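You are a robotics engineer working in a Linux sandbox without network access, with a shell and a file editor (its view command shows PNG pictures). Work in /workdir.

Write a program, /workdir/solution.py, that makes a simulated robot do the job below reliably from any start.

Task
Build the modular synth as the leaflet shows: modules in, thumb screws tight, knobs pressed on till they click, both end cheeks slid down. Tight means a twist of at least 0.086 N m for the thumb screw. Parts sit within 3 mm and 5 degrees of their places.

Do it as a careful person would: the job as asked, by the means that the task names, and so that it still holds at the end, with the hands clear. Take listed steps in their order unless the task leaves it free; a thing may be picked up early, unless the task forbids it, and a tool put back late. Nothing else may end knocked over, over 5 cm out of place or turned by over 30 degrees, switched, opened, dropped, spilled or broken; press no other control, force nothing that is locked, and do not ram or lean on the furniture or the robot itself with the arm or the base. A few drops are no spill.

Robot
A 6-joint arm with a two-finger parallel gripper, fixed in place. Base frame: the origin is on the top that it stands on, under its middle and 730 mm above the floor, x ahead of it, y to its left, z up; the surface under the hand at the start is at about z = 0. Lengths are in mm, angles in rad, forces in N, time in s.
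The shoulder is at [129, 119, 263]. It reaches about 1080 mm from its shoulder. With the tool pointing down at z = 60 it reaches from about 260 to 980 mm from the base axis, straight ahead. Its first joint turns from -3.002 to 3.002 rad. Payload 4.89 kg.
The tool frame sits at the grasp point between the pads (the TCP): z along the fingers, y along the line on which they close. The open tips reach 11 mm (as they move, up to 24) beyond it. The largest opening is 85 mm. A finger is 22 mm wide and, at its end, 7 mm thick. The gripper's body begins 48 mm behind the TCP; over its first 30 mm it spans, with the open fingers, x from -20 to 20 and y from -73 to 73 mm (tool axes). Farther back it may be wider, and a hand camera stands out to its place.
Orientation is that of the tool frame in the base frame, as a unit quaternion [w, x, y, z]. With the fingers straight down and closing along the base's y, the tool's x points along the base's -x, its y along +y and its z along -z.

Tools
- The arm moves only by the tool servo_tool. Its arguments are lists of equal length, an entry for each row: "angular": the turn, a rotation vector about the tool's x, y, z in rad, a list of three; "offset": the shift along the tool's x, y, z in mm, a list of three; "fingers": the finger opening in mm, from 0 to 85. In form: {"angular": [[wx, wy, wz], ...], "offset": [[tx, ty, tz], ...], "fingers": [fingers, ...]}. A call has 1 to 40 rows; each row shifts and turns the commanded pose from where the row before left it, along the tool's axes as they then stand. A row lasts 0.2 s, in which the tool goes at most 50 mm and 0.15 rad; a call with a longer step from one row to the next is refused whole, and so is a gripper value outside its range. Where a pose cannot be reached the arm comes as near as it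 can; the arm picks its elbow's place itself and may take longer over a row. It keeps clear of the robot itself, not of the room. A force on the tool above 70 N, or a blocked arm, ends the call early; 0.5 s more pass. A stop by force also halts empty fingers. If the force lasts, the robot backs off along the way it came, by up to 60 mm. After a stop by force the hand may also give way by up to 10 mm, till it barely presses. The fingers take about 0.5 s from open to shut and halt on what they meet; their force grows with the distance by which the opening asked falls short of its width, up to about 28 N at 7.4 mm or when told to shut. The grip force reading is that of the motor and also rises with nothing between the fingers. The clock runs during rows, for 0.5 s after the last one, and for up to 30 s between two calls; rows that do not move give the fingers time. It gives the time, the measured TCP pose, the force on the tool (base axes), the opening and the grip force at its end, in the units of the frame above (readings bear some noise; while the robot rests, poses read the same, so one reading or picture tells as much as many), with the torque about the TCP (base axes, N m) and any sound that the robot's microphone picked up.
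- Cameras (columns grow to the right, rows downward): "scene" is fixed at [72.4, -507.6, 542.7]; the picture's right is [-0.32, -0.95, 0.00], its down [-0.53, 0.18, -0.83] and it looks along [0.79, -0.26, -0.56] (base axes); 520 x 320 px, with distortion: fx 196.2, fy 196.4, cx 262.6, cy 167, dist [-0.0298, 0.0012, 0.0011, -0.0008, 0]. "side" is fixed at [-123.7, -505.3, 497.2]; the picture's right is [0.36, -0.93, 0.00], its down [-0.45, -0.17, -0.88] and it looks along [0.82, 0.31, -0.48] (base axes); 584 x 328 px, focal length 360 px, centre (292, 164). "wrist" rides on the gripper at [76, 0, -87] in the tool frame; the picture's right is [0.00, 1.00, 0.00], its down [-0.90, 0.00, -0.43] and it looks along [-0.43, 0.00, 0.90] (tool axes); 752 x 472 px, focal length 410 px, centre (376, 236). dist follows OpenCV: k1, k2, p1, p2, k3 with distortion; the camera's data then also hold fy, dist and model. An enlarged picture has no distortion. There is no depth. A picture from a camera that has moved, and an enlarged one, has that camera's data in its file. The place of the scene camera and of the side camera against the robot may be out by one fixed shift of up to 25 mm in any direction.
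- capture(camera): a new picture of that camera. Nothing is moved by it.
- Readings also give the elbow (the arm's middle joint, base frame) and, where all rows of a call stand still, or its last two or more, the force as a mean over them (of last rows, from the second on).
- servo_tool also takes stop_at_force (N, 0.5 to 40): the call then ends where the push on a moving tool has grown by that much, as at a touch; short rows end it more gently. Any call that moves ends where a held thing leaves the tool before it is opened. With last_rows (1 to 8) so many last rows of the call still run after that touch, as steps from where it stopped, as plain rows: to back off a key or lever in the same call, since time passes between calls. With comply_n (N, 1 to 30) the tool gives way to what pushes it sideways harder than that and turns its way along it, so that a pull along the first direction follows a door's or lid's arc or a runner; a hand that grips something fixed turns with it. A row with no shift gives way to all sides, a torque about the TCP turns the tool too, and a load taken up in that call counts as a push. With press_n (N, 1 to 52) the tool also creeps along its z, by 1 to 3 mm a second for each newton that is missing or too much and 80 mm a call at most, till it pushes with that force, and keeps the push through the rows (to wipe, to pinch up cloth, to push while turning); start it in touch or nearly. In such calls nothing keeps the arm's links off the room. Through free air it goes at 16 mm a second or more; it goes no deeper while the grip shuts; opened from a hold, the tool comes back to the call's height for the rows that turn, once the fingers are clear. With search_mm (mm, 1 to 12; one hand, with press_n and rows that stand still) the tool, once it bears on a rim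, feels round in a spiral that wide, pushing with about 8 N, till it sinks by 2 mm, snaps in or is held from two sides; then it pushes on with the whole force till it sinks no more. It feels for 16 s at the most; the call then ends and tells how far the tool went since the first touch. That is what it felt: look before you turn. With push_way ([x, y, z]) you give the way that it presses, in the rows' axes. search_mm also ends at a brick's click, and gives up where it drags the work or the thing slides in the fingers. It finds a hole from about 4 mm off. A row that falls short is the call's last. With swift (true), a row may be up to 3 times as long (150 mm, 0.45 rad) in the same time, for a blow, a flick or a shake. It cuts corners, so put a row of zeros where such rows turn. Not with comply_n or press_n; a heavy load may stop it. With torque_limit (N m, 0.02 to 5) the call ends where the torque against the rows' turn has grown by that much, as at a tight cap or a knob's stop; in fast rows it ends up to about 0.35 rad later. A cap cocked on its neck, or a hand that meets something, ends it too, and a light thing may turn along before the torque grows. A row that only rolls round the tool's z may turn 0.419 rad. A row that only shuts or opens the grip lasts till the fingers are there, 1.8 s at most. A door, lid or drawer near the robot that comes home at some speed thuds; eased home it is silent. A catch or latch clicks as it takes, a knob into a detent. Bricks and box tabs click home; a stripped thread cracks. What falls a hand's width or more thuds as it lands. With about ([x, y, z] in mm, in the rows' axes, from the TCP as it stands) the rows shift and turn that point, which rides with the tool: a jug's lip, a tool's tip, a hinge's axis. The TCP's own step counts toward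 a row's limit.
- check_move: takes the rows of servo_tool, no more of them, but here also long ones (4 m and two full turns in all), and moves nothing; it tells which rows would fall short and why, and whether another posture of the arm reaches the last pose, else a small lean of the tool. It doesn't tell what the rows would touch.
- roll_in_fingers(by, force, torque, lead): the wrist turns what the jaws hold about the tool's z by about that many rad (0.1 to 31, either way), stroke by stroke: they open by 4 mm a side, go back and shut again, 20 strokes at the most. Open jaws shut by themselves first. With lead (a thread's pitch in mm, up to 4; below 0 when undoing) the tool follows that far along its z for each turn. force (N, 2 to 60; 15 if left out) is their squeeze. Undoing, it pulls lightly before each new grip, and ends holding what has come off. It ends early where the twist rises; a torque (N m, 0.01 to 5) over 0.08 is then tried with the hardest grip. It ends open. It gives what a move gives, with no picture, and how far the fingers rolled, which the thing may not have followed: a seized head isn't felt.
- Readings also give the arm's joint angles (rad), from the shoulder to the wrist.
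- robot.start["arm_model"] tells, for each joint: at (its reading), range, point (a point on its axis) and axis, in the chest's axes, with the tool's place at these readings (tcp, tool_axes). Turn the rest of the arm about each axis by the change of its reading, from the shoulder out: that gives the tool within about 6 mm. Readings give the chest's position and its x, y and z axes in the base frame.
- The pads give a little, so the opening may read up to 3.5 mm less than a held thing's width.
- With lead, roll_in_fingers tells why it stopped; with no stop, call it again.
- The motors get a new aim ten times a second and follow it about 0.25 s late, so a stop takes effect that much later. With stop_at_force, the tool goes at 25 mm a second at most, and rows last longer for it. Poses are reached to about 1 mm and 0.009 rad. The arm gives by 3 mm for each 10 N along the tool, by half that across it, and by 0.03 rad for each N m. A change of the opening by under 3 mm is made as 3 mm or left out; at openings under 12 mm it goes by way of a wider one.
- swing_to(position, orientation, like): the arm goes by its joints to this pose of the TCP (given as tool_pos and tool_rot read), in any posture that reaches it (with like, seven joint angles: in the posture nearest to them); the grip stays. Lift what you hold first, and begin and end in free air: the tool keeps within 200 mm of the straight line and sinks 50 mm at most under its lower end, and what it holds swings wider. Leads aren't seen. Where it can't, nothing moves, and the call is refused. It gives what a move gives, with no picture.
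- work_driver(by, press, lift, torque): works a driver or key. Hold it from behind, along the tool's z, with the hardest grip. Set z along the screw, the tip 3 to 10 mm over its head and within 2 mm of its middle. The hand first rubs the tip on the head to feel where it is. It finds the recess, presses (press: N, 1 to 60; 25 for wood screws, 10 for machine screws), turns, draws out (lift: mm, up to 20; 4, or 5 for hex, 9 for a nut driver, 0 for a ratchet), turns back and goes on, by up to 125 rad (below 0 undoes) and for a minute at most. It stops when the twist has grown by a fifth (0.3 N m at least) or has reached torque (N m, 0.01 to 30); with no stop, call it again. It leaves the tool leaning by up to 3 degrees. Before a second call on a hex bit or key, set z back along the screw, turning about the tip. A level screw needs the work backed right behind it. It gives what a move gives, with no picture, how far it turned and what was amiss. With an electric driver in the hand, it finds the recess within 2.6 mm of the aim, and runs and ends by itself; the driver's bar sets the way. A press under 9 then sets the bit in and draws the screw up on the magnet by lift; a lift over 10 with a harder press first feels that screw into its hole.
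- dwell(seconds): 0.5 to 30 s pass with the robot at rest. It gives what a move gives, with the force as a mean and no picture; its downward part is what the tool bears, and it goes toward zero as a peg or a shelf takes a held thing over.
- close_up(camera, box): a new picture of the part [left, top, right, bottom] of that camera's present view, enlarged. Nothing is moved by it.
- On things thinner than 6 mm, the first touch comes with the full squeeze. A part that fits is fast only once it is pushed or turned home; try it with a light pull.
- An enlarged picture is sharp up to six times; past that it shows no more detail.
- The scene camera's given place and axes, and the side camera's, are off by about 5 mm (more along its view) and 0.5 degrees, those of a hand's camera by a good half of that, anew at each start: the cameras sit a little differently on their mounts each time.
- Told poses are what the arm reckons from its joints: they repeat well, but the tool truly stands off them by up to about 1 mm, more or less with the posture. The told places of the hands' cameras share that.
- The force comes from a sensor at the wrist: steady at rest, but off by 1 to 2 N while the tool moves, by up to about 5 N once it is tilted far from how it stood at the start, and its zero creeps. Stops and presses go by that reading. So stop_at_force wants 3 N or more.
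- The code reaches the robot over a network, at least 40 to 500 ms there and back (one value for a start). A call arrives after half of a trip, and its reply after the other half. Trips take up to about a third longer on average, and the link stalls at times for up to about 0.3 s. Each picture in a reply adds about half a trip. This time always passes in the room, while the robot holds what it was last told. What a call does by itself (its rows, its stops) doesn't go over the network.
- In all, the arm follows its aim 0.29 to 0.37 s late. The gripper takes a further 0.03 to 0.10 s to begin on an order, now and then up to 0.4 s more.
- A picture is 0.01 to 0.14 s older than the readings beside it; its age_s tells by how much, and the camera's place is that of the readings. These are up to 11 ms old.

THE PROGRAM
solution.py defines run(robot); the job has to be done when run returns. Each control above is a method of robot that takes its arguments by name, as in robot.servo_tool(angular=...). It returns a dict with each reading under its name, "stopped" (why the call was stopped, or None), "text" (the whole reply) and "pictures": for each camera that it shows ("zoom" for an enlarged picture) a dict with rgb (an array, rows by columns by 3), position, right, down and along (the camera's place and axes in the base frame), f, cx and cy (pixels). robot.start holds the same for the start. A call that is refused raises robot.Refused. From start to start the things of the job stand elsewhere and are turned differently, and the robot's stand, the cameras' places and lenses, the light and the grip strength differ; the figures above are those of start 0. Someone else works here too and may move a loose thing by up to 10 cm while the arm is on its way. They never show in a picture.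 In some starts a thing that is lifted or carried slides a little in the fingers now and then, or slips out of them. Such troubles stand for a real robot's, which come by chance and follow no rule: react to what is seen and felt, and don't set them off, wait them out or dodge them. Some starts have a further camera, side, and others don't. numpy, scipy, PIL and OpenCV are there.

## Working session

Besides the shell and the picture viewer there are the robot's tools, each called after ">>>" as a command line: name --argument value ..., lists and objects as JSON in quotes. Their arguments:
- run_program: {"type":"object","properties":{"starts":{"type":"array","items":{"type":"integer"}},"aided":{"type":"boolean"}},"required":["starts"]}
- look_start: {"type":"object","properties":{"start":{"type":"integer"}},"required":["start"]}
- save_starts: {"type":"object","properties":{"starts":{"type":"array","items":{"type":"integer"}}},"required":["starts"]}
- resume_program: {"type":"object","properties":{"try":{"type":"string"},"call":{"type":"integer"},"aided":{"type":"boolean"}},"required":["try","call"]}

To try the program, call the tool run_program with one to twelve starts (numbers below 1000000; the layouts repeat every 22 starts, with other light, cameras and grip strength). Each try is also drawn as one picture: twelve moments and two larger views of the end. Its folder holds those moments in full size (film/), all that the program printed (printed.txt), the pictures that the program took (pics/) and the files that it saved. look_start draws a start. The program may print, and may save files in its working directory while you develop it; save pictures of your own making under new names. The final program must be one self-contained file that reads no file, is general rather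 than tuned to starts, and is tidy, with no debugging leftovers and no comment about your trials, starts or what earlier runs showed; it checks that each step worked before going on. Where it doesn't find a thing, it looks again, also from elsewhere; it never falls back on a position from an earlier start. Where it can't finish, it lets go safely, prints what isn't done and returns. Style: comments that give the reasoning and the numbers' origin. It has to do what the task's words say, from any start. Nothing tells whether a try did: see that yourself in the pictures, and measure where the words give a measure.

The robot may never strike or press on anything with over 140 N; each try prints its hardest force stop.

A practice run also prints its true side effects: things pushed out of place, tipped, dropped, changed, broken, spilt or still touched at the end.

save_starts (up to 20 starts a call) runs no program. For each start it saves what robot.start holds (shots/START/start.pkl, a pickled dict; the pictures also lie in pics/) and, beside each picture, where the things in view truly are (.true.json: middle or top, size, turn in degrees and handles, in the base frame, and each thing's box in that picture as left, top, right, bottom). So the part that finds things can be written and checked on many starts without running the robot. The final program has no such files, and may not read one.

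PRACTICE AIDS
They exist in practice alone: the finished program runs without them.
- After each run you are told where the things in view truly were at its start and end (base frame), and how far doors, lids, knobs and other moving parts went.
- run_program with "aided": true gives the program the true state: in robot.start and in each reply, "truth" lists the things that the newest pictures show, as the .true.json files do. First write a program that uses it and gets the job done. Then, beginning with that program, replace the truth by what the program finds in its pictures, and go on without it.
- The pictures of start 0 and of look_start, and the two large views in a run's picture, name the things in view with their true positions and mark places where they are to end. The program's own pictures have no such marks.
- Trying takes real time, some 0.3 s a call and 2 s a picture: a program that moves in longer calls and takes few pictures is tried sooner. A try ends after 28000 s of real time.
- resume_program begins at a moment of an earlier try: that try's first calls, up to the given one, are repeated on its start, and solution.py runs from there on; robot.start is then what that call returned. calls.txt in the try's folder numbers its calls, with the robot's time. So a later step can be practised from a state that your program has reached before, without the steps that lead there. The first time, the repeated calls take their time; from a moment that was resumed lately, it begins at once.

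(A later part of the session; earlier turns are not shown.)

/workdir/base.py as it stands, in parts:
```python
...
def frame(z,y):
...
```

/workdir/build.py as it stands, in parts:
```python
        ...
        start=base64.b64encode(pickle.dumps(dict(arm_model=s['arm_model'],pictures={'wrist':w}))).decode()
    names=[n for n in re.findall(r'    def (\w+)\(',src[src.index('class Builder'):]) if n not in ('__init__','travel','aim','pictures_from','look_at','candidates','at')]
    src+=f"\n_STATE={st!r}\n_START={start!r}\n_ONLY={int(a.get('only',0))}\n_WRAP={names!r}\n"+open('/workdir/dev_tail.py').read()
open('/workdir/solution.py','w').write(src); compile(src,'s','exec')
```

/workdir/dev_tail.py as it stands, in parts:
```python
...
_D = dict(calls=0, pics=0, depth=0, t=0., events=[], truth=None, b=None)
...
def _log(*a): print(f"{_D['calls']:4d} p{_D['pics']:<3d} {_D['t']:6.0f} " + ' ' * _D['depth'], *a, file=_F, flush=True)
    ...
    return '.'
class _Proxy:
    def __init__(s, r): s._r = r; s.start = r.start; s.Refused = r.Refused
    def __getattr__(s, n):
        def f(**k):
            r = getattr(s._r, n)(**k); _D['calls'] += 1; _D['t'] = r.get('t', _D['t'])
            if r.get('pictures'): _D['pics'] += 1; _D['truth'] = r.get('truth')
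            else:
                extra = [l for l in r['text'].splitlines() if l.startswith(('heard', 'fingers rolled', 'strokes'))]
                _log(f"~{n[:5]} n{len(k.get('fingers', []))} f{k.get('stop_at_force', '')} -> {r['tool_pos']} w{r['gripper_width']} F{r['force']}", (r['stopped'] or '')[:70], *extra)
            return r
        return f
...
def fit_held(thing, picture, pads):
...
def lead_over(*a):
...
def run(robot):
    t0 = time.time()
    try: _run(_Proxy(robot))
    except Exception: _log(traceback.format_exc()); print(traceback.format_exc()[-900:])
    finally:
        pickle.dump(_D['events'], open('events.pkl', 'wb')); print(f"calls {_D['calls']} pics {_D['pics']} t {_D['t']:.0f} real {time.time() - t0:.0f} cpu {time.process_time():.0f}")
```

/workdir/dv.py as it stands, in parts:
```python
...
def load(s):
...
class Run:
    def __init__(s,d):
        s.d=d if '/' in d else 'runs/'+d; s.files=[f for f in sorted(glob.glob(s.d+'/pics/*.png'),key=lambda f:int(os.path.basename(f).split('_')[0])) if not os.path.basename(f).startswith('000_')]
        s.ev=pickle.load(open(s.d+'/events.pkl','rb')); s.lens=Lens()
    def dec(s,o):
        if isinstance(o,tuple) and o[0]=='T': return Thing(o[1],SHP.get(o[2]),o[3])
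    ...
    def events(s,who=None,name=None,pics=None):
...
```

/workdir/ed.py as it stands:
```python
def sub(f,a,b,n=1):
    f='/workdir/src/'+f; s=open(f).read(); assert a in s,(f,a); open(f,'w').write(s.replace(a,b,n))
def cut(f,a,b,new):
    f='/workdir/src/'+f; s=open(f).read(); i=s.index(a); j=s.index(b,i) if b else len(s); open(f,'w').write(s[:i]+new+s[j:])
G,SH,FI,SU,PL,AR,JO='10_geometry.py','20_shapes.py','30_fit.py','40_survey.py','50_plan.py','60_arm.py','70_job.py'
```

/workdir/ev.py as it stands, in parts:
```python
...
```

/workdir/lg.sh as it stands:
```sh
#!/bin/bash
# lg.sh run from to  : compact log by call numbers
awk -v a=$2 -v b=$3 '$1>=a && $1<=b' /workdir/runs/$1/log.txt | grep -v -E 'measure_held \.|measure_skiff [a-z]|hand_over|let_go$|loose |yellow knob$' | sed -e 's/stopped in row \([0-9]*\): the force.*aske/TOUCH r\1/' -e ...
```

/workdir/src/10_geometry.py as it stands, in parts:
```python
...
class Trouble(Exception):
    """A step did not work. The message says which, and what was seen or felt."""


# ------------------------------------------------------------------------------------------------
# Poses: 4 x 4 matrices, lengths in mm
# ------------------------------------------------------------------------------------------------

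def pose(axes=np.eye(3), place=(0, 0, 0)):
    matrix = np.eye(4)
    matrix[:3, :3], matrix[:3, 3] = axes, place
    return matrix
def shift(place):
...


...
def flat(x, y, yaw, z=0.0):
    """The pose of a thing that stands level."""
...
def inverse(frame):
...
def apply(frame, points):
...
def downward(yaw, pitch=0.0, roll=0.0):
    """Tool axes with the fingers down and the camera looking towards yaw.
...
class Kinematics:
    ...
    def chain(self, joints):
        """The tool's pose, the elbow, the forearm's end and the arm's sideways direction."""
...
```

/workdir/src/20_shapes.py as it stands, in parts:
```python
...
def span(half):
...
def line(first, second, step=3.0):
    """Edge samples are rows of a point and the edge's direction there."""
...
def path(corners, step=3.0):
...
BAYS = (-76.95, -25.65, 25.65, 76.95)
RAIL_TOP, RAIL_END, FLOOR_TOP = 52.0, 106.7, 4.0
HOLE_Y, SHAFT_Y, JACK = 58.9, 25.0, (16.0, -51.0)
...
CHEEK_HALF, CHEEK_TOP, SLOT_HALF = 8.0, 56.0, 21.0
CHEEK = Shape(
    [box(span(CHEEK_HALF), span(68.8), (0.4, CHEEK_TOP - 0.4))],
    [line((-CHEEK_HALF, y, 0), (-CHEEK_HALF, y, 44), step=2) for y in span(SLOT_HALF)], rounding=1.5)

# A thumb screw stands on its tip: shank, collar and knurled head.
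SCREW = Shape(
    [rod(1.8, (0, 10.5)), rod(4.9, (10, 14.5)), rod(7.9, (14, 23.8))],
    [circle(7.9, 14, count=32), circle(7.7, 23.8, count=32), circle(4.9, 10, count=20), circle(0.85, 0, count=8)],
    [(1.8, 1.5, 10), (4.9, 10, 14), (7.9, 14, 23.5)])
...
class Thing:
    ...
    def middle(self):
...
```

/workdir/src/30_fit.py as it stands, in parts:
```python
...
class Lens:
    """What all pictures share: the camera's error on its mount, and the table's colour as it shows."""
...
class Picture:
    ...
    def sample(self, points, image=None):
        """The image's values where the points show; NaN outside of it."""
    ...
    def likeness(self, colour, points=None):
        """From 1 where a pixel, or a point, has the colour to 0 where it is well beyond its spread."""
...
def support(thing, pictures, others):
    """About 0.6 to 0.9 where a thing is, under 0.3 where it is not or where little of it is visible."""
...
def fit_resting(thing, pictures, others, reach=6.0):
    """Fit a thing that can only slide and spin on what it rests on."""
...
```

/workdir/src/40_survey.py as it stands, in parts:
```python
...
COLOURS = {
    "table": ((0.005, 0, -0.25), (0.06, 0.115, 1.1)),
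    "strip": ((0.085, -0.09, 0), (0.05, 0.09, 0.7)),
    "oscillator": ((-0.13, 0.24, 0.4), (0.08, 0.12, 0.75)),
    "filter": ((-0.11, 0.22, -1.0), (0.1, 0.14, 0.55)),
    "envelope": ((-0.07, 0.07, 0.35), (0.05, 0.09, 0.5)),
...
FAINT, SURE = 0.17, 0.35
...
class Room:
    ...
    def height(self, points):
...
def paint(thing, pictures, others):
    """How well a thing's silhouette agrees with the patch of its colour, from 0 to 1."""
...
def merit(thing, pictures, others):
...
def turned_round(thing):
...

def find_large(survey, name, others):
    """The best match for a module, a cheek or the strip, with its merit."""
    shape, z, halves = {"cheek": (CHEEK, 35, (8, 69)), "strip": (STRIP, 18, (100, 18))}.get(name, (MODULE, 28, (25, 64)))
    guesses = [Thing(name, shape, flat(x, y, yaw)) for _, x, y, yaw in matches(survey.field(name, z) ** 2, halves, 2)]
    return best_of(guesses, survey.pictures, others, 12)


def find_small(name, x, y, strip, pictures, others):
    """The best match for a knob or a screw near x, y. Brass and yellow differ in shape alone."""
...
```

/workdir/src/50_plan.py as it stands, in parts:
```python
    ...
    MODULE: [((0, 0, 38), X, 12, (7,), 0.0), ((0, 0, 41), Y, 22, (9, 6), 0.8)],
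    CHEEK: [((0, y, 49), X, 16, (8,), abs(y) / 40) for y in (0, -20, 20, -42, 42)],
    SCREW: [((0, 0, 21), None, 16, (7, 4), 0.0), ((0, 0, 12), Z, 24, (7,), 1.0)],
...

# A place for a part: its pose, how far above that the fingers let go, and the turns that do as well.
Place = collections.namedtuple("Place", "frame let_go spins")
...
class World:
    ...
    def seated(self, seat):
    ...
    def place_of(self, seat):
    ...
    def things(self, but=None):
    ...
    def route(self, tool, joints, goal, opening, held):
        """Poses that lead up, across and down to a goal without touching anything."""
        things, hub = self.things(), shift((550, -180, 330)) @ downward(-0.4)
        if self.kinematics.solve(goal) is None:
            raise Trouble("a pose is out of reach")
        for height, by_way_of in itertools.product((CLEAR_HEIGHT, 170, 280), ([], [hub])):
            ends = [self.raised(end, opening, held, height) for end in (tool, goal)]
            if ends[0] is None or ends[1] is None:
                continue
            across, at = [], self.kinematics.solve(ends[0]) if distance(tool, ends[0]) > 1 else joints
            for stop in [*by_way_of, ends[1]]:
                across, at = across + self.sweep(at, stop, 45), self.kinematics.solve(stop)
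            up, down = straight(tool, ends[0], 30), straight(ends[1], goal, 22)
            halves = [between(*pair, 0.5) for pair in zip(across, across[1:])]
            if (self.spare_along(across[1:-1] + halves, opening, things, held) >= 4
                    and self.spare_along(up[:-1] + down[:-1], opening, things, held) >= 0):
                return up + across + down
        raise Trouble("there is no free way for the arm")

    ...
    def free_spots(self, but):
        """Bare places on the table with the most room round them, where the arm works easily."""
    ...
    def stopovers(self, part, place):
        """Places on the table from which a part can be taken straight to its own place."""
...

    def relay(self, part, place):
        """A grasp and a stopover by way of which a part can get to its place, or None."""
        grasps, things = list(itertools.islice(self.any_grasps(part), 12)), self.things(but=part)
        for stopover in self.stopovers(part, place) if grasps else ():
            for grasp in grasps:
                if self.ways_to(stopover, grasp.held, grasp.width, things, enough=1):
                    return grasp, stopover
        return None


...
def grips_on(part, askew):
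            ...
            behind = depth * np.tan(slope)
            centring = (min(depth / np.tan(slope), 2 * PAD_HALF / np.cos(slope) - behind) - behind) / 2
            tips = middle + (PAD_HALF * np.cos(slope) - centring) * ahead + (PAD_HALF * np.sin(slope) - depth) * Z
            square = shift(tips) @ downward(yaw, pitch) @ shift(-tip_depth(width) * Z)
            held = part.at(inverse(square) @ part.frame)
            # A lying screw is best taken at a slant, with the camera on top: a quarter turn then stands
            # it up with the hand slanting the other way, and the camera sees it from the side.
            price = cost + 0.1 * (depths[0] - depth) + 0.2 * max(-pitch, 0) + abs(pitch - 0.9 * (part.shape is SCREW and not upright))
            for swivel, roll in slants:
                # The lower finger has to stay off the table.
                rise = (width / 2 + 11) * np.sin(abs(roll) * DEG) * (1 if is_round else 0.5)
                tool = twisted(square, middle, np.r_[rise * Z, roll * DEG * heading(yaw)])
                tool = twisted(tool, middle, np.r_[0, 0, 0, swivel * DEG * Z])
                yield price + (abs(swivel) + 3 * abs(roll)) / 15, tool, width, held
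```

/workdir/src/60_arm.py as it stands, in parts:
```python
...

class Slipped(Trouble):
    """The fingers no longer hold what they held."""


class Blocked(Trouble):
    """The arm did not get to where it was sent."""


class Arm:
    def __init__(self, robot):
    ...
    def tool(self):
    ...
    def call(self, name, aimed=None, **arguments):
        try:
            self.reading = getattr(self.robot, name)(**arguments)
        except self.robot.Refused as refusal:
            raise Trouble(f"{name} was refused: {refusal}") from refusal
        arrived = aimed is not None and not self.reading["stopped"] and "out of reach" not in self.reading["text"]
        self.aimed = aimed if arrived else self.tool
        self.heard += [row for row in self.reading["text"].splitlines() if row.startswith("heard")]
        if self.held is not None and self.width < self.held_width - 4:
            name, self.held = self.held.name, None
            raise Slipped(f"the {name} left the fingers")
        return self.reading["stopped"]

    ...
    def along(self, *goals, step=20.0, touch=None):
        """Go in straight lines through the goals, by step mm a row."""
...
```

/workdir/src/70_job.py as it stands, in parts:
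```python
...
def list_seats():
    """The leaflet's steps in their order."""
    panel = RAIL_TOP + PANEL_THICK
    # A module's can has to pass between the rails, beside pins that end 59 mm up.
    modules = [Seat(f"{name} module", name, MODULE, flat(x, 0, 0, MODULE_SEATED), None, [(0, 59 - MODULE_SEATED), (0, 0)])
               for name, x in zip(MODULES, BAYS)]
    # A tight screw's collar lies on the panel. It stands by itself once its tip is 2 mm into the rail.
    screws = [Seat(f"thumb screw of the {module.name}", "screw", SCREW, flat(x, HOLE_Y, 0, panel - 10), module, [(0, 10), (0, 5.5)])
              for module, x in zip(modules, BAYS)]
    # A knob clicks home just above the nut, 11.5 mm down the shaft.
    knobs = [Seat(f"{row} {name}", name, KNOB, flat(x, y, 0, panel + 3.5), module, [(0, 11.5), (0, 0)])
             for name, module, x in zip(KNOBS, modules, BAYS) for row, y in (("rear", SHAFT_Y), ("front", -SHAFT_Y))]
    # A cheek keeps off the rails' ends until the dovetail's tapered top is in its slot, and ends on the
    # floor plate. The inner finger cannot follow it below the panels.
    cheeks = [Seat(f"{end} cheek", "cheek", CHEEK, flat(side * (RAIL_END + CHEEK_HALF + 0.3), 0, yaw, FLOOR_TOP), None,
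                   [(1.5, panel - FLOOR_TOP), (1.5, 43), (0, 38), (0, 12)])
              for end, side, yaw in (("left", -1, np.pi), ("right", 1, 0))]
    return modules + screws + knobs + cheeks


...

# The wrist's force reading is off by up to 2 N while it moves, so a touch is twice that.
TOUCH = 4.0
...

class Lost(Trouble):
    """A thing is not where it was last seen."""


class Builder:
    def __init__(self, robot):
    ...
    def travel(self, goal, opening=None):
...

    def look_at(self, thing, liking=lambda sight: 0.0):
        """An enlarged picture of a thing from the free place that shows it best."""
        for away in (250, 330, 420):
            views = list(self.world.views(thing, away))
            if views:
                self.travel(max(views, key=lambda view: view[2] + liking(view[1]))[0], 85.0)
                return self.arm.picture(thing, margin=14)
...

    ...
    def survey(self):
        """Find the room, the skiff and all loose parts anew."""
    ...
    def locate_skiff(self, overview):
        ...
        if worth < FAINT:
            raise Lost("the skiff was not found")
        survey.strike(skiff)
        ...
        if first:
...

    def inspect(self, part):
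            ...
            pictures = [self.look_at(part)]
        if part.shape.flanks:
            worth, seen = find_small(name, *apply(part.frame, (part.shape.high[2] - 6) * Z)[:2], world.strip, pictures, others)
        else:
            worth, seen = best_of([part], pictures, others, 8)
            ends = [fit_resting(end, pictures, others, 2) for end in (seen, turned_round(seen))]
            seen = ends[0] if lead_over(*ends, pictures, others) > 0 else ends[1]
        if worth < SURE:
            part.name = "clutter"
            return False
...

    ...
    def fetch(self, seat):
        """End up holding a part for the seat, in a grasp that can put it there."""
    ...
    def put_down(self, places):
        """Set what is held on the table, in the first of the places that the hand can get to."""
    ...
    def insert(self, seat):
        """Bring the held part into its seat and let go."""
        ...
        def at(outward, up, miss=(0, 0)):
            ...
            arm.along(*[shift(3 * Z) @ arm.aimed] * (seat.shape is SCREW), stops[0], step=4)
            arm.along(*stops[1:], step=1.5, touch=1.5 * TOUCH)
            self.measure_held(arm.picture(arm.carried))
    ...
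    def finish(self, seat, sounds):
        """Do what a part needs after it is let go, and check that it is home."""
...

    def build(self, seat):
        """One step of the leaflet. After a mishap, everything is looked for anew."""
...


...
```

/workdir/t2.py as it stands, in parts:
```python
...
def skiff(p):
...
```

View /workdir/v/a.png

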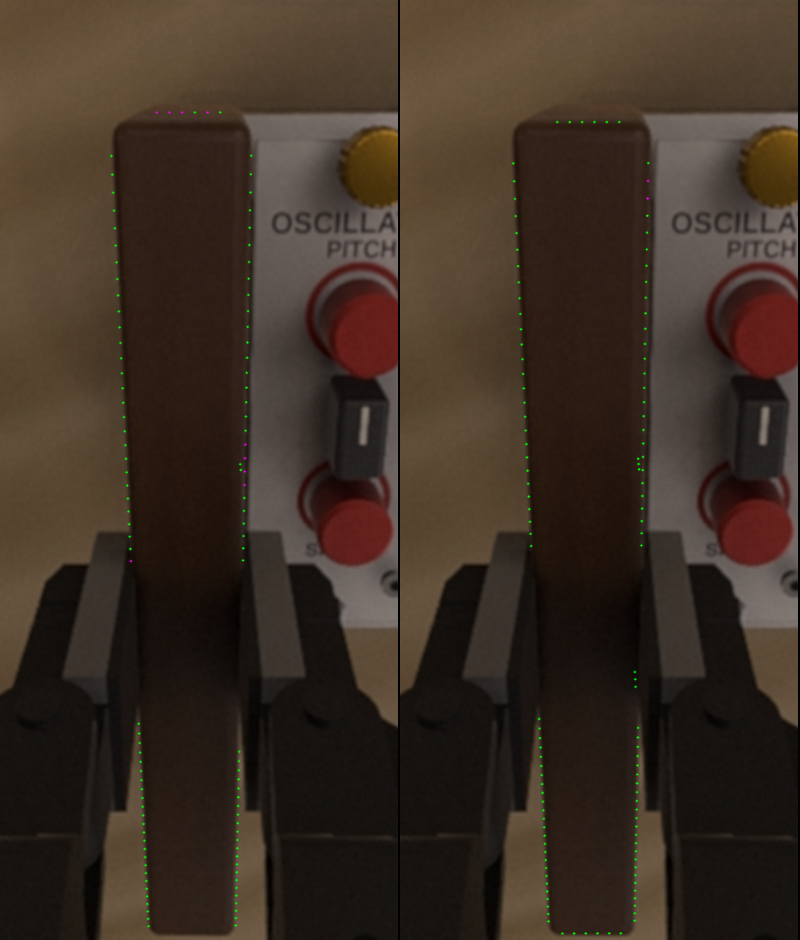

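```bash
cd /workdir && cat > e1.py <<'EOF'
from ed import *
sub(SH,'''    [line((-CHEEK_HALF, y, 0), (-CHEEK_HALF, y, 44), step=2) for y in span(SLOT_HALF)], rounding=1.5)''','''    [line((-CHEEK_HALF, y, 0), (-CHEEK_HALF, y, 44), step=2) for y in span(SLOT_HALF)]
    + [line((-6.5, y, CHEEK_TOP - 0.7), (6.5, y, CHEEK_TOP - 0.7), step=0.7) for y in span(68.7)], rounding=1.5)''')
EOF
python e1.py; cat > t11.py <<'EOF'
from dv import *
R=Run('019_start0'); ims=[]
for w,r,th,P,O in R.events(who=['measure_skiff'],pics=[168]): prior=P[0].blinds[1]; H=inverse(P[0].tool)@prior.frame
for w,r,th,P,O in R.events(who=['held'],pics=range(168,180)):
    p=P[0]; s,t=fit_held(th.at(p.tool@H),p,apply(p.tool,18*Z)); print(p.index,round(s,2),apply(inverse(p.tool),t.middle),(inverse(p.tool)@t.frame)[:3,2],t.middle)
for w,r,th,P,O in R.events(who=['inspect'],name='cheek'):
    e=turned_round(th); print(P[0].index,r,support(e,P,O),[round(paint(e,[p],O),2) for p in P],[np.nanpercentile(p.sample(apply(e.frame,[(s*8,y,z) for s in(-1,1) for y in range(-55,56,10) for z in (30,40,50)]),p.tints)-p.lens.table,[10,50,90],axis=0).T.tolist() for p in P][1:] if P[0].index<125 else '')
EOF
python t11.py | sed -e 's/\(\.[0-9][0-9]\)[0-9]*/\1/g'
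```

```text
168 0.8 [ 0.43 -0.08 38.74] [ 0.02 -0.   -1.  ] [ 754.45 -217.54  120.46]
169 0.82 [ 0.41  0.07 37.11] [-0. -0. -1.] [ 754.46 -217.76   89.6 ]
170 0.82 [ 0.38 -0.04 38.01] [ 0.01 -0.   -1.  ] [ 753.68 -220.29   75.1 ]
171 0.83 [-0.15 -0.1  37.95] [ 0. -0. -1.] [ 752.45 -218.2    87.97]
172 0.84 [-1.42 -0.35 42.  ] [ 0.03 -0.   -1.  ] [ 754.02 -215.71   74.84]
173 0.78 [ 0.59 -0.04 37.19] [ 0.  0. -1.] [ 753.86 -220.44   88.22]
174 0.83 [ 1.32 -0.16 36.94] [-0.02 -0.   -1.  ] [ 753.45 -222.37   75.65]
175 0.82 [ 0.23 -0.26 38.12] [-0.01 -0.   -1.  ] [ 752.15 -219.16   87.53]
176 0.81 [ 2.36 -0.09 35.28] [-0.07 -0.   -1.  ] [ 750.63 -220.26   81.04]
177 0.85 [ 2.05  0.09 36.44] [-0.05 -0.   -1.  ] [ 752.93 -221.27   90.2 ]
178 0.83 [ 1.45 -0.03 37.18] [-0.04 -0.   -1.  ] [ 753.09 -220.3    76.1 ]
179 0.81 [ 0.83 -0.13 38.47] [-0.03 -0.   -1.  ] [ 751.93 -219.49   86.9 ]
122 0.33 0.59 [np.float64(0.58), np.float64(0.66)] [[[0.11, 0.13, 0.17], [-0.07, -0.02, 0.04], [-1.33, -1.16, -0.83]]]
124 0.29 0.61 [np.float64(0.55), np.float64(0.5)] [[[0.15, 0.18, 0.21], [-0.13, -0.09, -0.01], [-1.16, -1.13, -0.73]]]
135 0.32 0.58 [np.float64(0.54), np.float64(0.69)] 
137 0.31 0.61 [np.float64(0.52), np.float64(0.62)] 
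149 0.32 0.58 [np.float64(0.52), np.float64(0.7)] 
151 0.31 0.62 [np.float64(0.52), np.float64(0.62)] 
163 0.29 0.58 [np.float64(0.51), np.float64(0.6)] 
165 0.35 0.56 [np.float64(0.64), np.float64(0.69)] 
```

```bash
cd /workdir && cat > e1.py <<'EOF'
from ed import *
sub(PL,"CHEEK: [((0, y, 49), X, 16, (8,), abs(y) / 40) for y in (0, -20, 20, -42, 42)],","CHEEK: [((0, y, 49), X, 16, (8,), abs(y) / 60) for y in (-8, 8, -24, 24, -42, 42)],")
sub(PL,'''            for swivel, roll in slants:''','''            # The camera sees both ends of a cheek only if its middle is a little to the camera's side.
            price += 0.3 * (part.shape is CHEEK and held.middle[0] < 0)
            for swivel, roll in slants:''')
sub(SU,'''def find_large(''','''def either_end(part, pictures, others):
    """A module or a cheek fitted the right way round, with its merit.

    Each picture is fitted by itself, for the arm's pose is told wrongly by up to 1 mm, anew in each.
    """
    lead = 0.0
    for picture in pictures:
        seen = fit_resting(part, [picture], others, 8)
        ends = [fit_resting(end, [picture], others, 2) for end in (seen, turned_round(seen))]
        lead += lead_over(*ends, [picture], others)
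    seen = ends[0] if lead > 0 else ends[1]
    return merit(seen, pictures[-1:], others), seen


def colour_middle(name, point, picture):
    """The middle of the patch of a part's colour that shows nearest to a point, at the point's height."""
    steps = np.stack(np.meshgrid(*[np.arange(-14.0, 15)] * 2, [0.0]), axis=-1).reshape(-1, 3)
    for _ in range(4):
        like = np.nan_to_num(picture.likeness(COLOURS[name], point + steps))
        point = point + like @ steps / (like.sum() + 1)
    return point


def find_large(''')
cut(JO,'''        if part.shape.flanks:
            worth, seen = find_small''','''        if worth < SURE:
            part.name = "clutter"''','''        if part.shape.flanks:
            # A round thing may have rolled a little.
            bulk = apply(part.frame, (part.shape.high[2] - 6) * Z)
            worth, seen = max((find_small(name, x, y, world.strip, pictures, others)
                               for x, y, _ in (bulk, colour_middle(name, bulk, pictures[0]))), key=lambda pair: pair[0])
        else:
            worth, seen = either_end(part, pictures, others)
''')
sub(JO,"[(0, 11.5), (0, 0)])","[(0, 11.5), (0, 4)])")
sub(JO,"step=1.5, touch=1.5 * TOUCH)","step=1.5, touch=(1.5 if seat.shape is SCREW else 2.5) * TOUCH)")
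EOF
python e1.py; ls runs/019_start0/state_04*; python build.py state=runs/019_start0/state_0412_build.pkl; sed -n '530,534p' runs/019_start0/calls.txt
```

```text
runs/019_start0/state_0412_build.pkl
530 1591.9 s servo_tool
531 1593.9 s servo_tool
532 1594.0 s close_up
533 1597.5 s servo_tool
534 1597.6 s close_up
```

>>> resume_program --try "019_start0" --call 532 --aided true

```text
start 0: the program ran to its end; ended at 1915 s after 156 calls; force stops 0; side effects: none; picture: runs/020_start0/film.png
truly, at the start (base frame, mm): synth skiff middle [651.0, -166.0, 30.0], turned 157.0 degrees; oscillator module middle [449.0, -241.0, 24.0], turned 171.0 degrees; filter module middle [975.0, -212.0, 24.0], turned 107.0 degrees; envelope module middle [345.0, -206.0, 24.0], turned 7.0 degrees; amplifier module middle [843.0, -278.0, 24.0], turned -175.0 degrees; wooden end cheek middle [853.0, -409.0, 28.0], turned -99.0 degrees; wooden end cheek middle [436.0, -386.0, 28.0], turned -91.0 degrees; thumb screw middle [872.0, -26.0, 8.0], turned -110.0 degrees; thumb screw middle [688.0, -321.0, 8.0], turned 61.0 degrees; thumb screw middle [336.0, -329.0, 8.0], turned -150.0 degrees; thumb screw middle [482.0, -422.0, 8.0], turned -5.0 degrees; red knob middle [943.0, -291.0, 9.0], turned -23.0 degrees; red knob middle [484.0, -341.0, 9.0], turned 9.0 degrees; yellow knob middle [819.0, -22.0, 9.0], turned 63.0 degrees; yellow knob middle [428.0, -47.0, 9.0], turned 39.0 degrees; blue knob middle [289.0, -411.0, 9.0], turned -99.0 degrees
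truly, at the end (base frame, mm): synth skiff middle [649.0, -167.0, 30.0], turned 156.0 degrees; oscillator module middle [720.0, -199.0, 50.0], turned 156.0 degrees; filter module middle [672.0, -178.0, 50.0], turned 155.0 degrees; envelope module middle [625.0, -157.0, 50.0], turned 156.0 degrees; amplifier module middle [579.0, -136.0, 50.0], turned 156.0 degrees; wooden end cheek middle [754.0, -215.0, 35.0], turned -24.0 degrees; wooden end cheek middle [436.0, -386.0, 28.0], turned -91.0 degrees; thumb screw middle [695.0, -253.0, 56.0], turned -139.0 degrees; thumb screw middle [601.0, -210.0, 56.0], turned -126.0 degrees; thumb screw middle [648.0, -231.0, 56.0], turned -106.0 degrees; thumb screw middle [554.0, -189.0, 56.0], turned -147.0 degrees; red knob middle [710.0, -221.0, 66.0], turned 73.0 degrees; red knob middle [730.0, -176.0, 66.0], turned -31.0 degrees; yellow knob middle [682.0, -155.0, 66.0], turned -36.0 degrees; yellow knob middle [661.0, -201.0, 66.0], turned -46.0 degrees; blue knob middle [636.0, -134.0, 66.0], turned -81.0 degrees
left cheek: the left cheek is not home: it stands 3.2 mm high
left cheek: the left cheek is not home: it stands 3.3 mm high
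left cheek: the left cheek is not home: it stands 3.0 mm high
left cheek: the left cheek is not home: it stands 3.0 mm high
the left cheek failed 4 times
Not done: left cheek, right cheek
calls 156 pics 51 t 1915 real 479 cpu 20
```

```bash
cd /workdir && ./lg.sh 020_start0 0 32 170 | sed -e 's/z\[[^]]*\]//'; python ev.py 020_start0 3-9 3 330
```

```text
 0 p0 0 build left cheek
 0 p0 0 fetch left cheek
 0 p0 0 inspect <cheek [ 853. -410.1 28. ] yaw 80.9>
 1 p0 1598 ~servo n13 f -> [842.4, -329.8, 157.7] w85.3 F[-2.4, 0.1, -0.4] 
 3 p1 1603 ~servo n22 f -> [833.1, -445.4, 176.7] w85.3 F[-0.6, 0.2, -0.5] 
 4 p2 1603 lead -19.1
 4 p2 1603 lead -4.6
 4 p2 1603 -> True <cheek [ 853. -409.5 28. ] yaw -98.8> TRUE [853.0, -409.0, 28.0] yaw -99.0 tilt 0
 4 p2 1603 take <cheek [ 853. -409.5 28. ] yaw -98.8> grasp(tilt 0 w16 o32 askew False)
 5 p2 1606 ~servo n10 f -> [859.8, -411.4, 150.5] w31.9 F[-1.3, -0.5, 0.0] 
 6 p3 1606 merit 0.61 in take
 7 p3 1611 ~servo n19 f4.0 -> [859.9, -412.3, 66.2] w31.9 F[-0.6, -0.2, 0.6] 
 8 p3 1612 ~servo n3 f -> [859.9, -412.2, 66.2] w15.9 F[-1.1, 0.0, 0.9] 
 9 p3 1615 ~servo n9 f -> [859.8, -412.8, 148.9] w15.9 F[-1.2, -0.5, -0.8] 
 9 p3 1615 insert left cheek
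 10 p3 1618 ~servo n12 f -> [756.8, -209.4, 159.7] w15.9 F[-1.2, -0.7, -0.8] 
 11 p4 1618 fit_held 0.83 moved 1.3 0.2deg
 11 p4 1618 held [ 7.6 0.1 66.2] [-0.002, -0.001, -1.0] <cheek [ 753.5 -216.5 121.6] yaw -24.5> TRUE [753.0, -216.0, 122.0] yaw -25.0 tilt 1
 11 p4 1618 support 0.80 in measure_skiff
 11 p4 1618 skiff <skiff [ 648.8 -167.3 26.1] yaw 155.8> seat <cheek [ 753.7 -214.4 32.2] yaw -24.2>
 12 p4 1621 ~servo n5 f8.0 -> [757.1, -208.6, 125.9] w15.9 F[-1.3, -0.2, -0.6] 
 13 p5 1621 fit_held 0.86 moved 0.6 0.4deg
 13 p5 1621 held [ 8. 0.1 65.7] [-0.008, -0.001, -1.0] <cheek [ 753.8 -215.9 88.2] yaw -24.1 > TRUE [753.0, -216.0, 88.0] yaw -24.0 tilt 1
 13 p5 1621 support 0.78 in measure_skiff
 13 p5 1621 skiff <skiff [ 648.8 -167.3 26.1] yaw 155.8> seat <cheek [ 753.7 -214.4 32.2] yaw -24.2>
 14 p5 1622 ~servo n2 f -> [757.1, -208.9, 123.7] w15.9 F[-1.4, -0.2, -0.2] 
 15 p5 1629 ~servo n30 f10.0 -> [756.6, -208.2, 84.0] w15.9 F[-0.8, -0.3, -0.5] 
 16 p6 1629 fit_held 0.87 moved 1.3 0.9deg
 16 p6 1629 held [ 7.1 0.2 66.7] [0.008, -0.001, -1.0] <cheek [ 753.5 -214.7 45.3] yaw -24.2> TRUE [753.0, -215.0, 46.0] yaw -24.0 tilt 0
 17 p6 1631 ~servo n3 f -> [756.6, -208.2, 84.0] w24.1 F[-0.8, -0.4, 0.4] 
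 18 p6 1633 ~servo n7 f -> [755.9, -208.0, 153.8] w24.1 F[-1.2, -0.4, -0.3] 
 18 p6 1633 finish left cheek 0
 18 p6 1633 measure_seated left cheek
 19 p6 1635 ~servo n6 f -> [725.8, -291.9, 164.5] w85.3 F[-0.2, 0.1, -1.0] 
 20 p7 1635 merit 0.47 in measure_seated
 20 p7 1635 -> 3.02 TRUE [754.0, -215.0, 35.0] yaw -24.0 tilt 0
 20 p7 1635 press left cheek 3.02 22
 21 p7 1639 ~servo n15 f -> [753.5, -215.2, 118.5] w0.0 F[-1.1, -0.6, -0.1] 
 22 p7 1641 ~servo n5 f4.0 -> [753.2, -215.2, 92.6] w0.0 F[-1.4, -0.3, 0.7] 
 23 p7 1644 ~servo n13 f22 -> [754.5, -215.7, 86.5] w0.0 F[-1.3, -0.5, 1.2] stopped in row 13: the force on the tool changed by as much as was ask
 24 p7 1646 ~servo n4 f -> [753.3, -214.3, 126.5] w0.0 F[-0.9, -0.4, -0.3] 
 24 p7 1646 measure_seated left cheek
 25 p7 1650 ~servo n15 f -> [725.9, -290.9, 161.8] w85.3 F[-0.5, 0.3, -0.9] 
 26 p8 1650 merit 0.45 in measure_seated
 26 p8 1650 -> 2.98 TRUE [754.0, -215.0, 35.0] yaw -24.0 tilt 0
 26 p8 1650 press left cheek 2.98 28
 27 p8 1654 ~servo n15 f -> [753.3, -214.2, 116.6] w0.0 F[-1.4, -0.6, -0.1] 
 28 p8 1656 ~servo n5 f4.0 -> [753.3, -214.3, 90.3] w0.0 F[-1.1, 0.0, 0.4] 
 29 p8 1659 ~servo n14 f28 -> [754.0, -214.5, 86.9] w0.0 F[-2.0, 0.4, 4.0] stopped in row 13: the force on the tool changed by as much as was ask
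 30 p8 1661 ~servo n4 f -> [752.9, -214.1, 125.8] w0.0 F[-1.2, 0.1, -0.1] 
 30 p8 1661 measure_seated left cheek
 31 p8 1664 ~servo n14 f -> [724.9, -290.5, 161.2] w85.3 F[-0.3, 0.3, -0.9] 
 32 p9 1664 merit 0.44 in measure_seated
 32 p9 1664 -> 3.20 TRUE [754.0, -215.0, 35.0] yaw -24.0 tilt 0
 32 p9 1664 press left cheek 3.20 34
```

View /workdir/v/a.png

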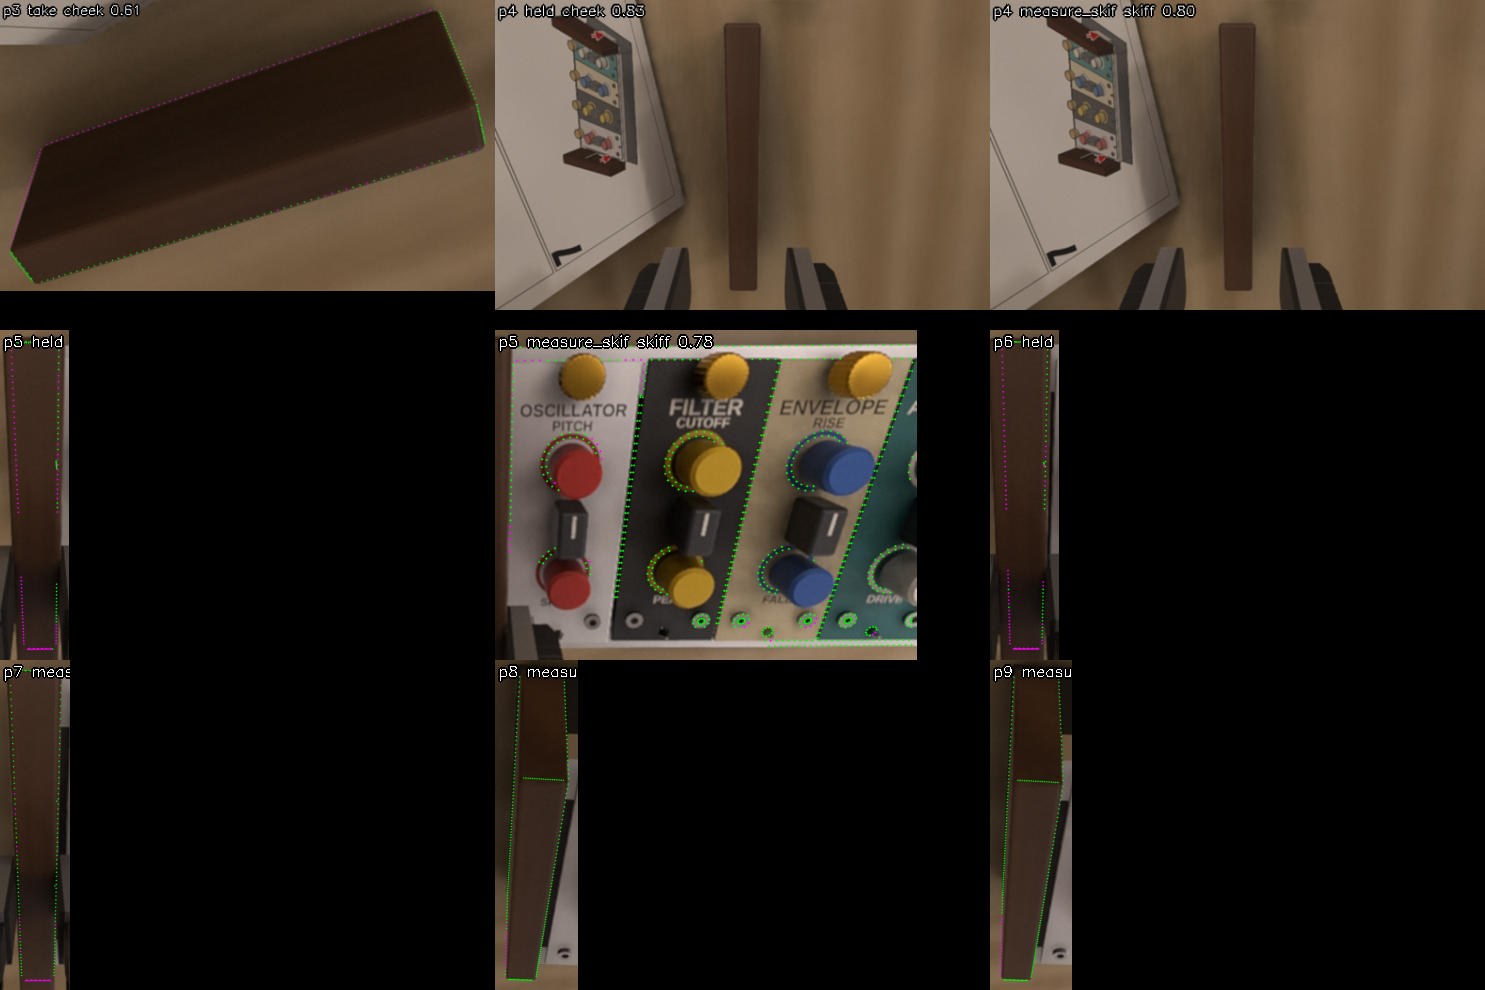

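```bash
cd /workdir && ls runs/020_start0/pics | head -8; ls runs/019_start0/pics | head -4; python - <<'EOF'
import cv2,glob,numpy as np,os
fs=sorted(glob.glob('/workdir/runs/020_start0/pics/*.png'),key=lambda f:int(os.path.basename(f).split('_')[0]))
im=cv2.imread(fs[7]); print(fs[7])
im=np.clip((im/255.)**.55*255,0,255).astype(np.uint8)
cv2.imwrite('/workdir/v/a.png',cv2.resize(im,None,fx=1.5,fy=1.5,interpolation=cv2.INTER_CUBIC))
EOF
```

```text
585_zoom.json
585_zoom.png
587_zoom.json
587_zoom.png
589_zoom.json
589_zoom.png
591_zoom.json
591_zoom.png
149_zoom.json
149_zoom.png
152_zoom.json
152_zoom.png
/workdir/runs/020_start0/pics/605_zoom.png
```

View /workdir/v/a.png

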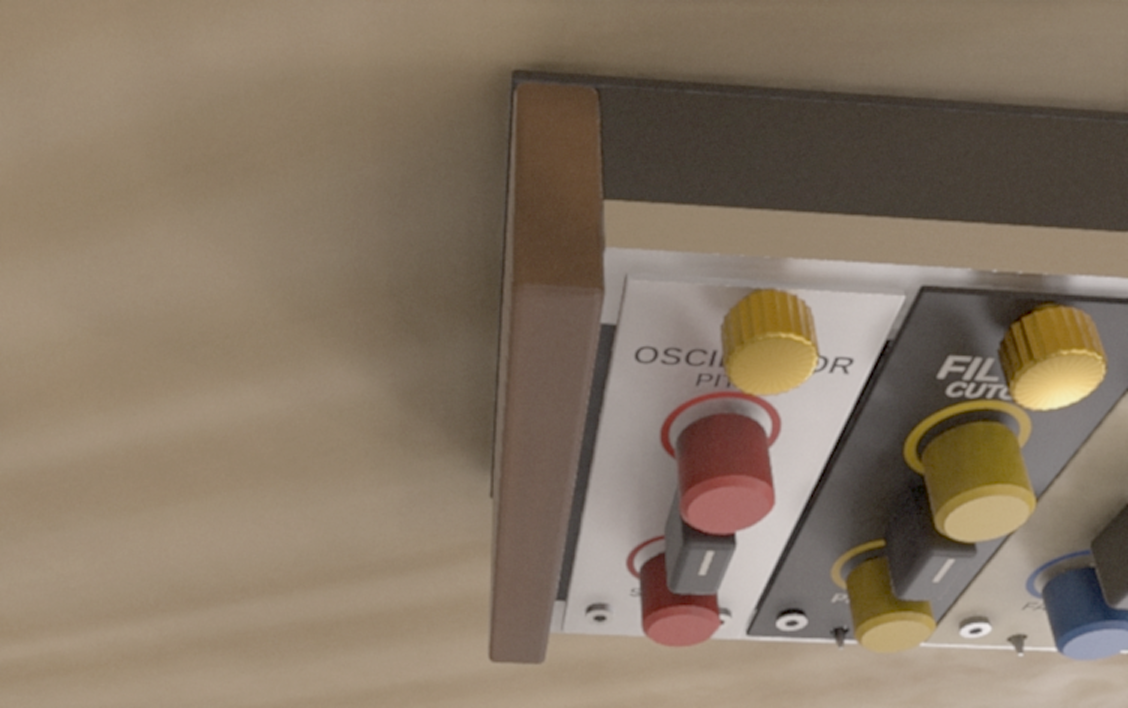

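```bash
cd /workdir && cat > e1.py <<'EOF'
from ed import *
sub(SH,"RAIL_TOP, RAIL_END, FLOOR_TOP = 52.0, 106.7, 4.0","RAIL_TOP, RAIL_END, FLOOR_TOP = 52.0, 106.7, 7.0")
sub(JO,"[(1.5, panel - FLOOR_TOP), (1.5, 43), (0, 38), (0, 12)]","[(1.5, panel - FLOOR_TOP), (1.5, 40), (0, 35), (0, 9)]")
sub(PL,'''            raise Trouble("a pose is out of reach")''','''            raise Blocked("a pose is out of reach")''')
sub(PL,'''        raise Trouble("there is no free way for the arm")''','''        raise Blocked("there is no free way for the arm")''')
sub(AR,'''class Slipped(Trouble):
    """The fingers no longer hold what they held."""


class Blocked(Trouble):
    """The arm did not get to where it was sent."""


''','')
sub(JO,'''class Lost(Trouble):
    """A thing is not where it was last seen."""


''','')
sub(G,'''which, and what was seen or felt."""
''','''which, and what was seen or felt."""


class Lost(Trouble):
    """A thing is not where it was last seen."""


class Blocked(Trouble):
    """The arm cannot get to where it is sent."""
''')
sub(AR,"raise Slipped(","raise Lost(")
sub(PL,'''    def relay(self''','''    def last_resorts(self, part):
        """Places on the table for a part that is to be set down just as it hangs in the hand."""
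        lowest = apply(part.frame, part.shape.points)[:, 2].min()
        for (x, y, _), yaw in itertools.product(self.free_spots(None), np.array([0, 1, -1, 2]) * np.pi / 2):
            yield Place(flat(x, y, yaw) @ shift(-np.r_[part.middle[:2], lowest]) @ part.frame, 1.0, [0.0])

    def relay(self''')
cut(JO,'    def build(self, seat):',None,'''    def withdraw(self):
        """Back off upward from wherever a step broke off. No plan is needed for the way just come."""
        arm = self.arm
        with contextlib.suppress(Trouble):
            arm.along(shift(np.clip(200 - arm.tool[2, 3], 0, 70) * Z) @ arm.aimed, step=5, touch=3 * TOUCH)

    def unburden(self, seat):
        """Set down what is held, if possible so that it can be taken straight to its seat again."""
        part, world = self.arm.carried, self.world
        self.put_down(itertools.chain(world.stopovers(part, world.place_of(seat)), world.last_resorts(part)))

    def build(self, seat):
        """One step of the leaflet. After a mishap, everything is looked for anew."""
        arm, world, sounds, trouble = self.arm, self.world, len(self.arm.heard), None
        for _ in range(ATTEMPTS):
            try:
                if trouble or world.skiff is None:
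                    self.survey()
                # A fresh grasp is the cure for a part that sits badly in the fingers.
                if arm.held and not isinstance(trouble, Lost):
                    self.unburden(seat)
                if seat not in world.filled:
                    if arm.held is None:
                        self.fetch(seat)
                    sounds = len(arm.heard)
                    self.insert(seat)
                self.finish(seat, sounds)
                self.finished.append(seat)
                return
            except Trouble as latest:
                trouble = latest
                print(f"{seat.label}: {trouble}")
                self.withdraw()
        raise Trouble(f"giving up on the {seat.label}")

    def review(self):
        """Look over the whole synth. What does not show in its place counts as not finished."""
        world = self.world
        across = world.skiff.frame[:3, 1]
        pictures = [self.look_at(world.assembly, lambda sight: min(side * sight @ across, 0.3), 330) for side in (-1, 1)]
        for seat in self.seats:
            part, others = world.seated(seat), world.things(but=seat)
            if max(support(fit_resting(part, [picture], others, 2), [picture], others) for picture in pictures) < SURE:
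                self.finished.remove(seat)

    def work(self):
        for _ in range(2):
            for seat in self.seats:
                if seat not in self.finished:
                    self.build(seat)
            if self.reviewed:
                return
            self.reviewed = True
            self.review()

    def leave(self):
        """End with empty hands, clear of the work."""
        if self.arm.held:
            self.put_down(self.world.last_resorts(self.arm.carried))
        self.travel(HUB, 85.0)


def run(robot):
    builder = Builder(robot)
    for stage in (builder.work, builder.leave):
        try:
            stage()
        except Trouble as trouble:
            print(trouble)
    left = [seat.label for seat in builder.seats if seat not in builder.finished]
    print("Not done: " + ", ".join(left) if left else "The synth is built.")
''')
sub(JO,'''        for _ in range(2):
            for seat in self.seats:
                if seat not in self.finished:
                    self.build(seat)
            if self.reviewed:
                return
            self.reviewed = True
            self.review()
''','''        for seat in self.seats:
            self.build(seat)
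        for seat in self.review():
            self.finished.remove(seat)
            self.build(seat)
''')
sub(JO,'''        """Look over the whole synth. What does not show in its place counts as not finished."""''','''        """Look over the whole synth, and name each seat whose part does not show in it."""''')
sub(JO,'''                self.finished.remove(seat)

    def work''','''                yield seat

    def work''')
sub(JO,'''lambda sight: 0.0):''','''lambda sight: 0.0, nearest=250):''')
sub(JO,"for away in (250, 330, 420):","for away in nearest * np.array([1, 1.3, 1.7]):")
sub(JO,'''# The wrist's force''','''# Mishaps come singly, so a step that has failed this often will not work.
ATTEMPTS = 8

# The wrist's force''')
sub(PL,"things, hub = self.things(), shift((550, -180, 330)) @ downward(-0.4)","things = self.things()")
sub(PL,"([], [hub])","([], [HUB])")
sub(PL,'''# A place for a part:''','''# A pose high over the middle of the table, from which every other one is easy to get to.
HUB = shift((550, -180, 330)) @ downward(-0.4)

# A place for a part:''')
EOF
python e1.py; python - <<'EOF'
s=open('/workdir/dev_tail.py').read()
s=s.replace("_D['truth'] = r.get('truth')\n","_D['truth'] = r.get('truth'); _odd(r.get('truth'))\n")
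s=s.replace("class _Proxy:","""_TR = {}
def _odd(T):
    for t in T or []:
        k = (t['name'], tuple(np.round(np.array(t['centre']) / 6)))
        tl = t.get('tilt') or 0
        if k not in _TR and (8 < tl if 'screw' not in t['name'] else 8 < tl < 80 or tl > 100): _log('ODD', t['name'], t['centre'], t['yaw'], tl)
        _TR[k] = 1
class _Proxy:""")
s=s.replace("('heard', 'fingers rolled', 'strokes')","('heard', 'fingers rolled', 'out of reach')")
s=s.replace("""print(f"calls {_D['calls']}""","""print(f"calls {_D['calls']}""")
open('/workdir/dev_tail.py','w').write(s)
s=open('/workdir/dv.py').read()
s=s.replace("s.ev=pickle.load(open(s.d+'/events.pkl','rb')); s.lens=Lens()","s.ev=pickle.load(open(s.d+'/events.pkl','rb')); s.lens=Lens()\n        import re; n=int(re.findall(r'^ *\\d+ p(\\d+)',open(s.d+'/log.txt').read(),re.M)[-1]); s.files=s.files[max(len(s.files)-n,0):]")
open('/workdir/dv.py','w').write(s)
s=open('/workdir/build.py').read()
s=s.replace("'candidates','at')","'candidates','at','review','work')")
open('/workdir/build.py','w').write(s)
EOF
python build.py state=runs/019_start0/state_0412_build.pkl
```

```text
(no output)
```

>>> resume_program --try "019_start0" --call 532 --aided true

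```text
start 0: the program ran to its end; ended at 1714 s after 57 calls; force stops 0; side effects: none; picture: runs/021_start0/film.png
truly, at the start (base frame, mm): synth skiff middle [651.0, -166.0, 30.0], turned 157.0 degrees; oscillator module middle [449.0, -241.0, 24.0], turned 171.0 degrees; filter module middle [975.0, -212.0, 24.0], turned 107.0 degrees; envelope module middle [345.0, -206.0, 24.0], turned 7.0 degrees; amplifier module middle [843.0, -278.0, 24.0], turned -175.0 degrees; wooden end cheek middle [853.0, -409.0, 28.0], turned -99.0 degrees; wooden end cheek middle [436.0, -386.0, 28.0], turned -91.0 degrees; thumb screw middle [872.0, -26.0, 8.0], turned -110.0 degrees; thumb screw middle [688.0, -321.0, 8.0], turned 61.0 degrees; thumb screw middle [336.0, -329.0, 8.0], turned -150.0 degrees; thumb screw middle [482.0, -422.0, 8.0], turned -5.0 degrees; red knob middle [943.0, -291.0, 9.0], turned -23.0 degrees; red knob middle [484.0, -341.0, 9.0], turned 9.0 degrees; yellow knob middle [819.0, -22.0, 9.0], turned 63.0 degrees; yellow knob middle [428.0, -47.0, 9.0], turned 39.0 degrees; blue knob middle [289.0, -411.0, 9.0], turned -99.0 degrees
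truly, at the end (base frame, mm): synth skiff middle [649.0, -167.0, 30.0], turned 156.0 degrees; oscillator module middle [720.0, -199.0, 50.0], turned 156.0 degrees; filter module middle [672.0, -178.0, 50.0], turned 156.0 degrees; envelope module middle [625.0, -157.0, 50.0], turned 156.0 degrees; amplifier module middle [579.0, -136.0, 50.0], turned 156.0 degrees; wooden end cheek middle [754.0, -215.0, 35.0], turned -24.0 degrees; wooden end cheek middle [544.0, -120.0, 35.0], turned 156.0 degrees; thumb screw middle [695.0, -253.0, 56.0], turned -139.0 degrees; thumb screw middle [601.0, -210.0, 56.0], turned -126.0 degrees; thumb screw middle [648.0, -231.0, 56.0], turned -106.0 degrees; thumb screw middle [554.0, -189.0, 56.0], turned -147.0 degrees; red knob middle [710.0, -221.0, 66.0], turned 73.0 degrees; red knob middle [730.0, -176.0, 66.0], turned -31.0 degrees; yellow knob middle [682.0, -155.0, 66.0], turned -36.0 degrees; yellow knob middle [661.0, -201.0, 66.0], turned -46.0 degrees; blue knob middle [636.0, -134.0, 66.0], turned -81.0 degrees
The synth is built.
calls 57 pics 20 t 1714 real 205 cpu 7
```

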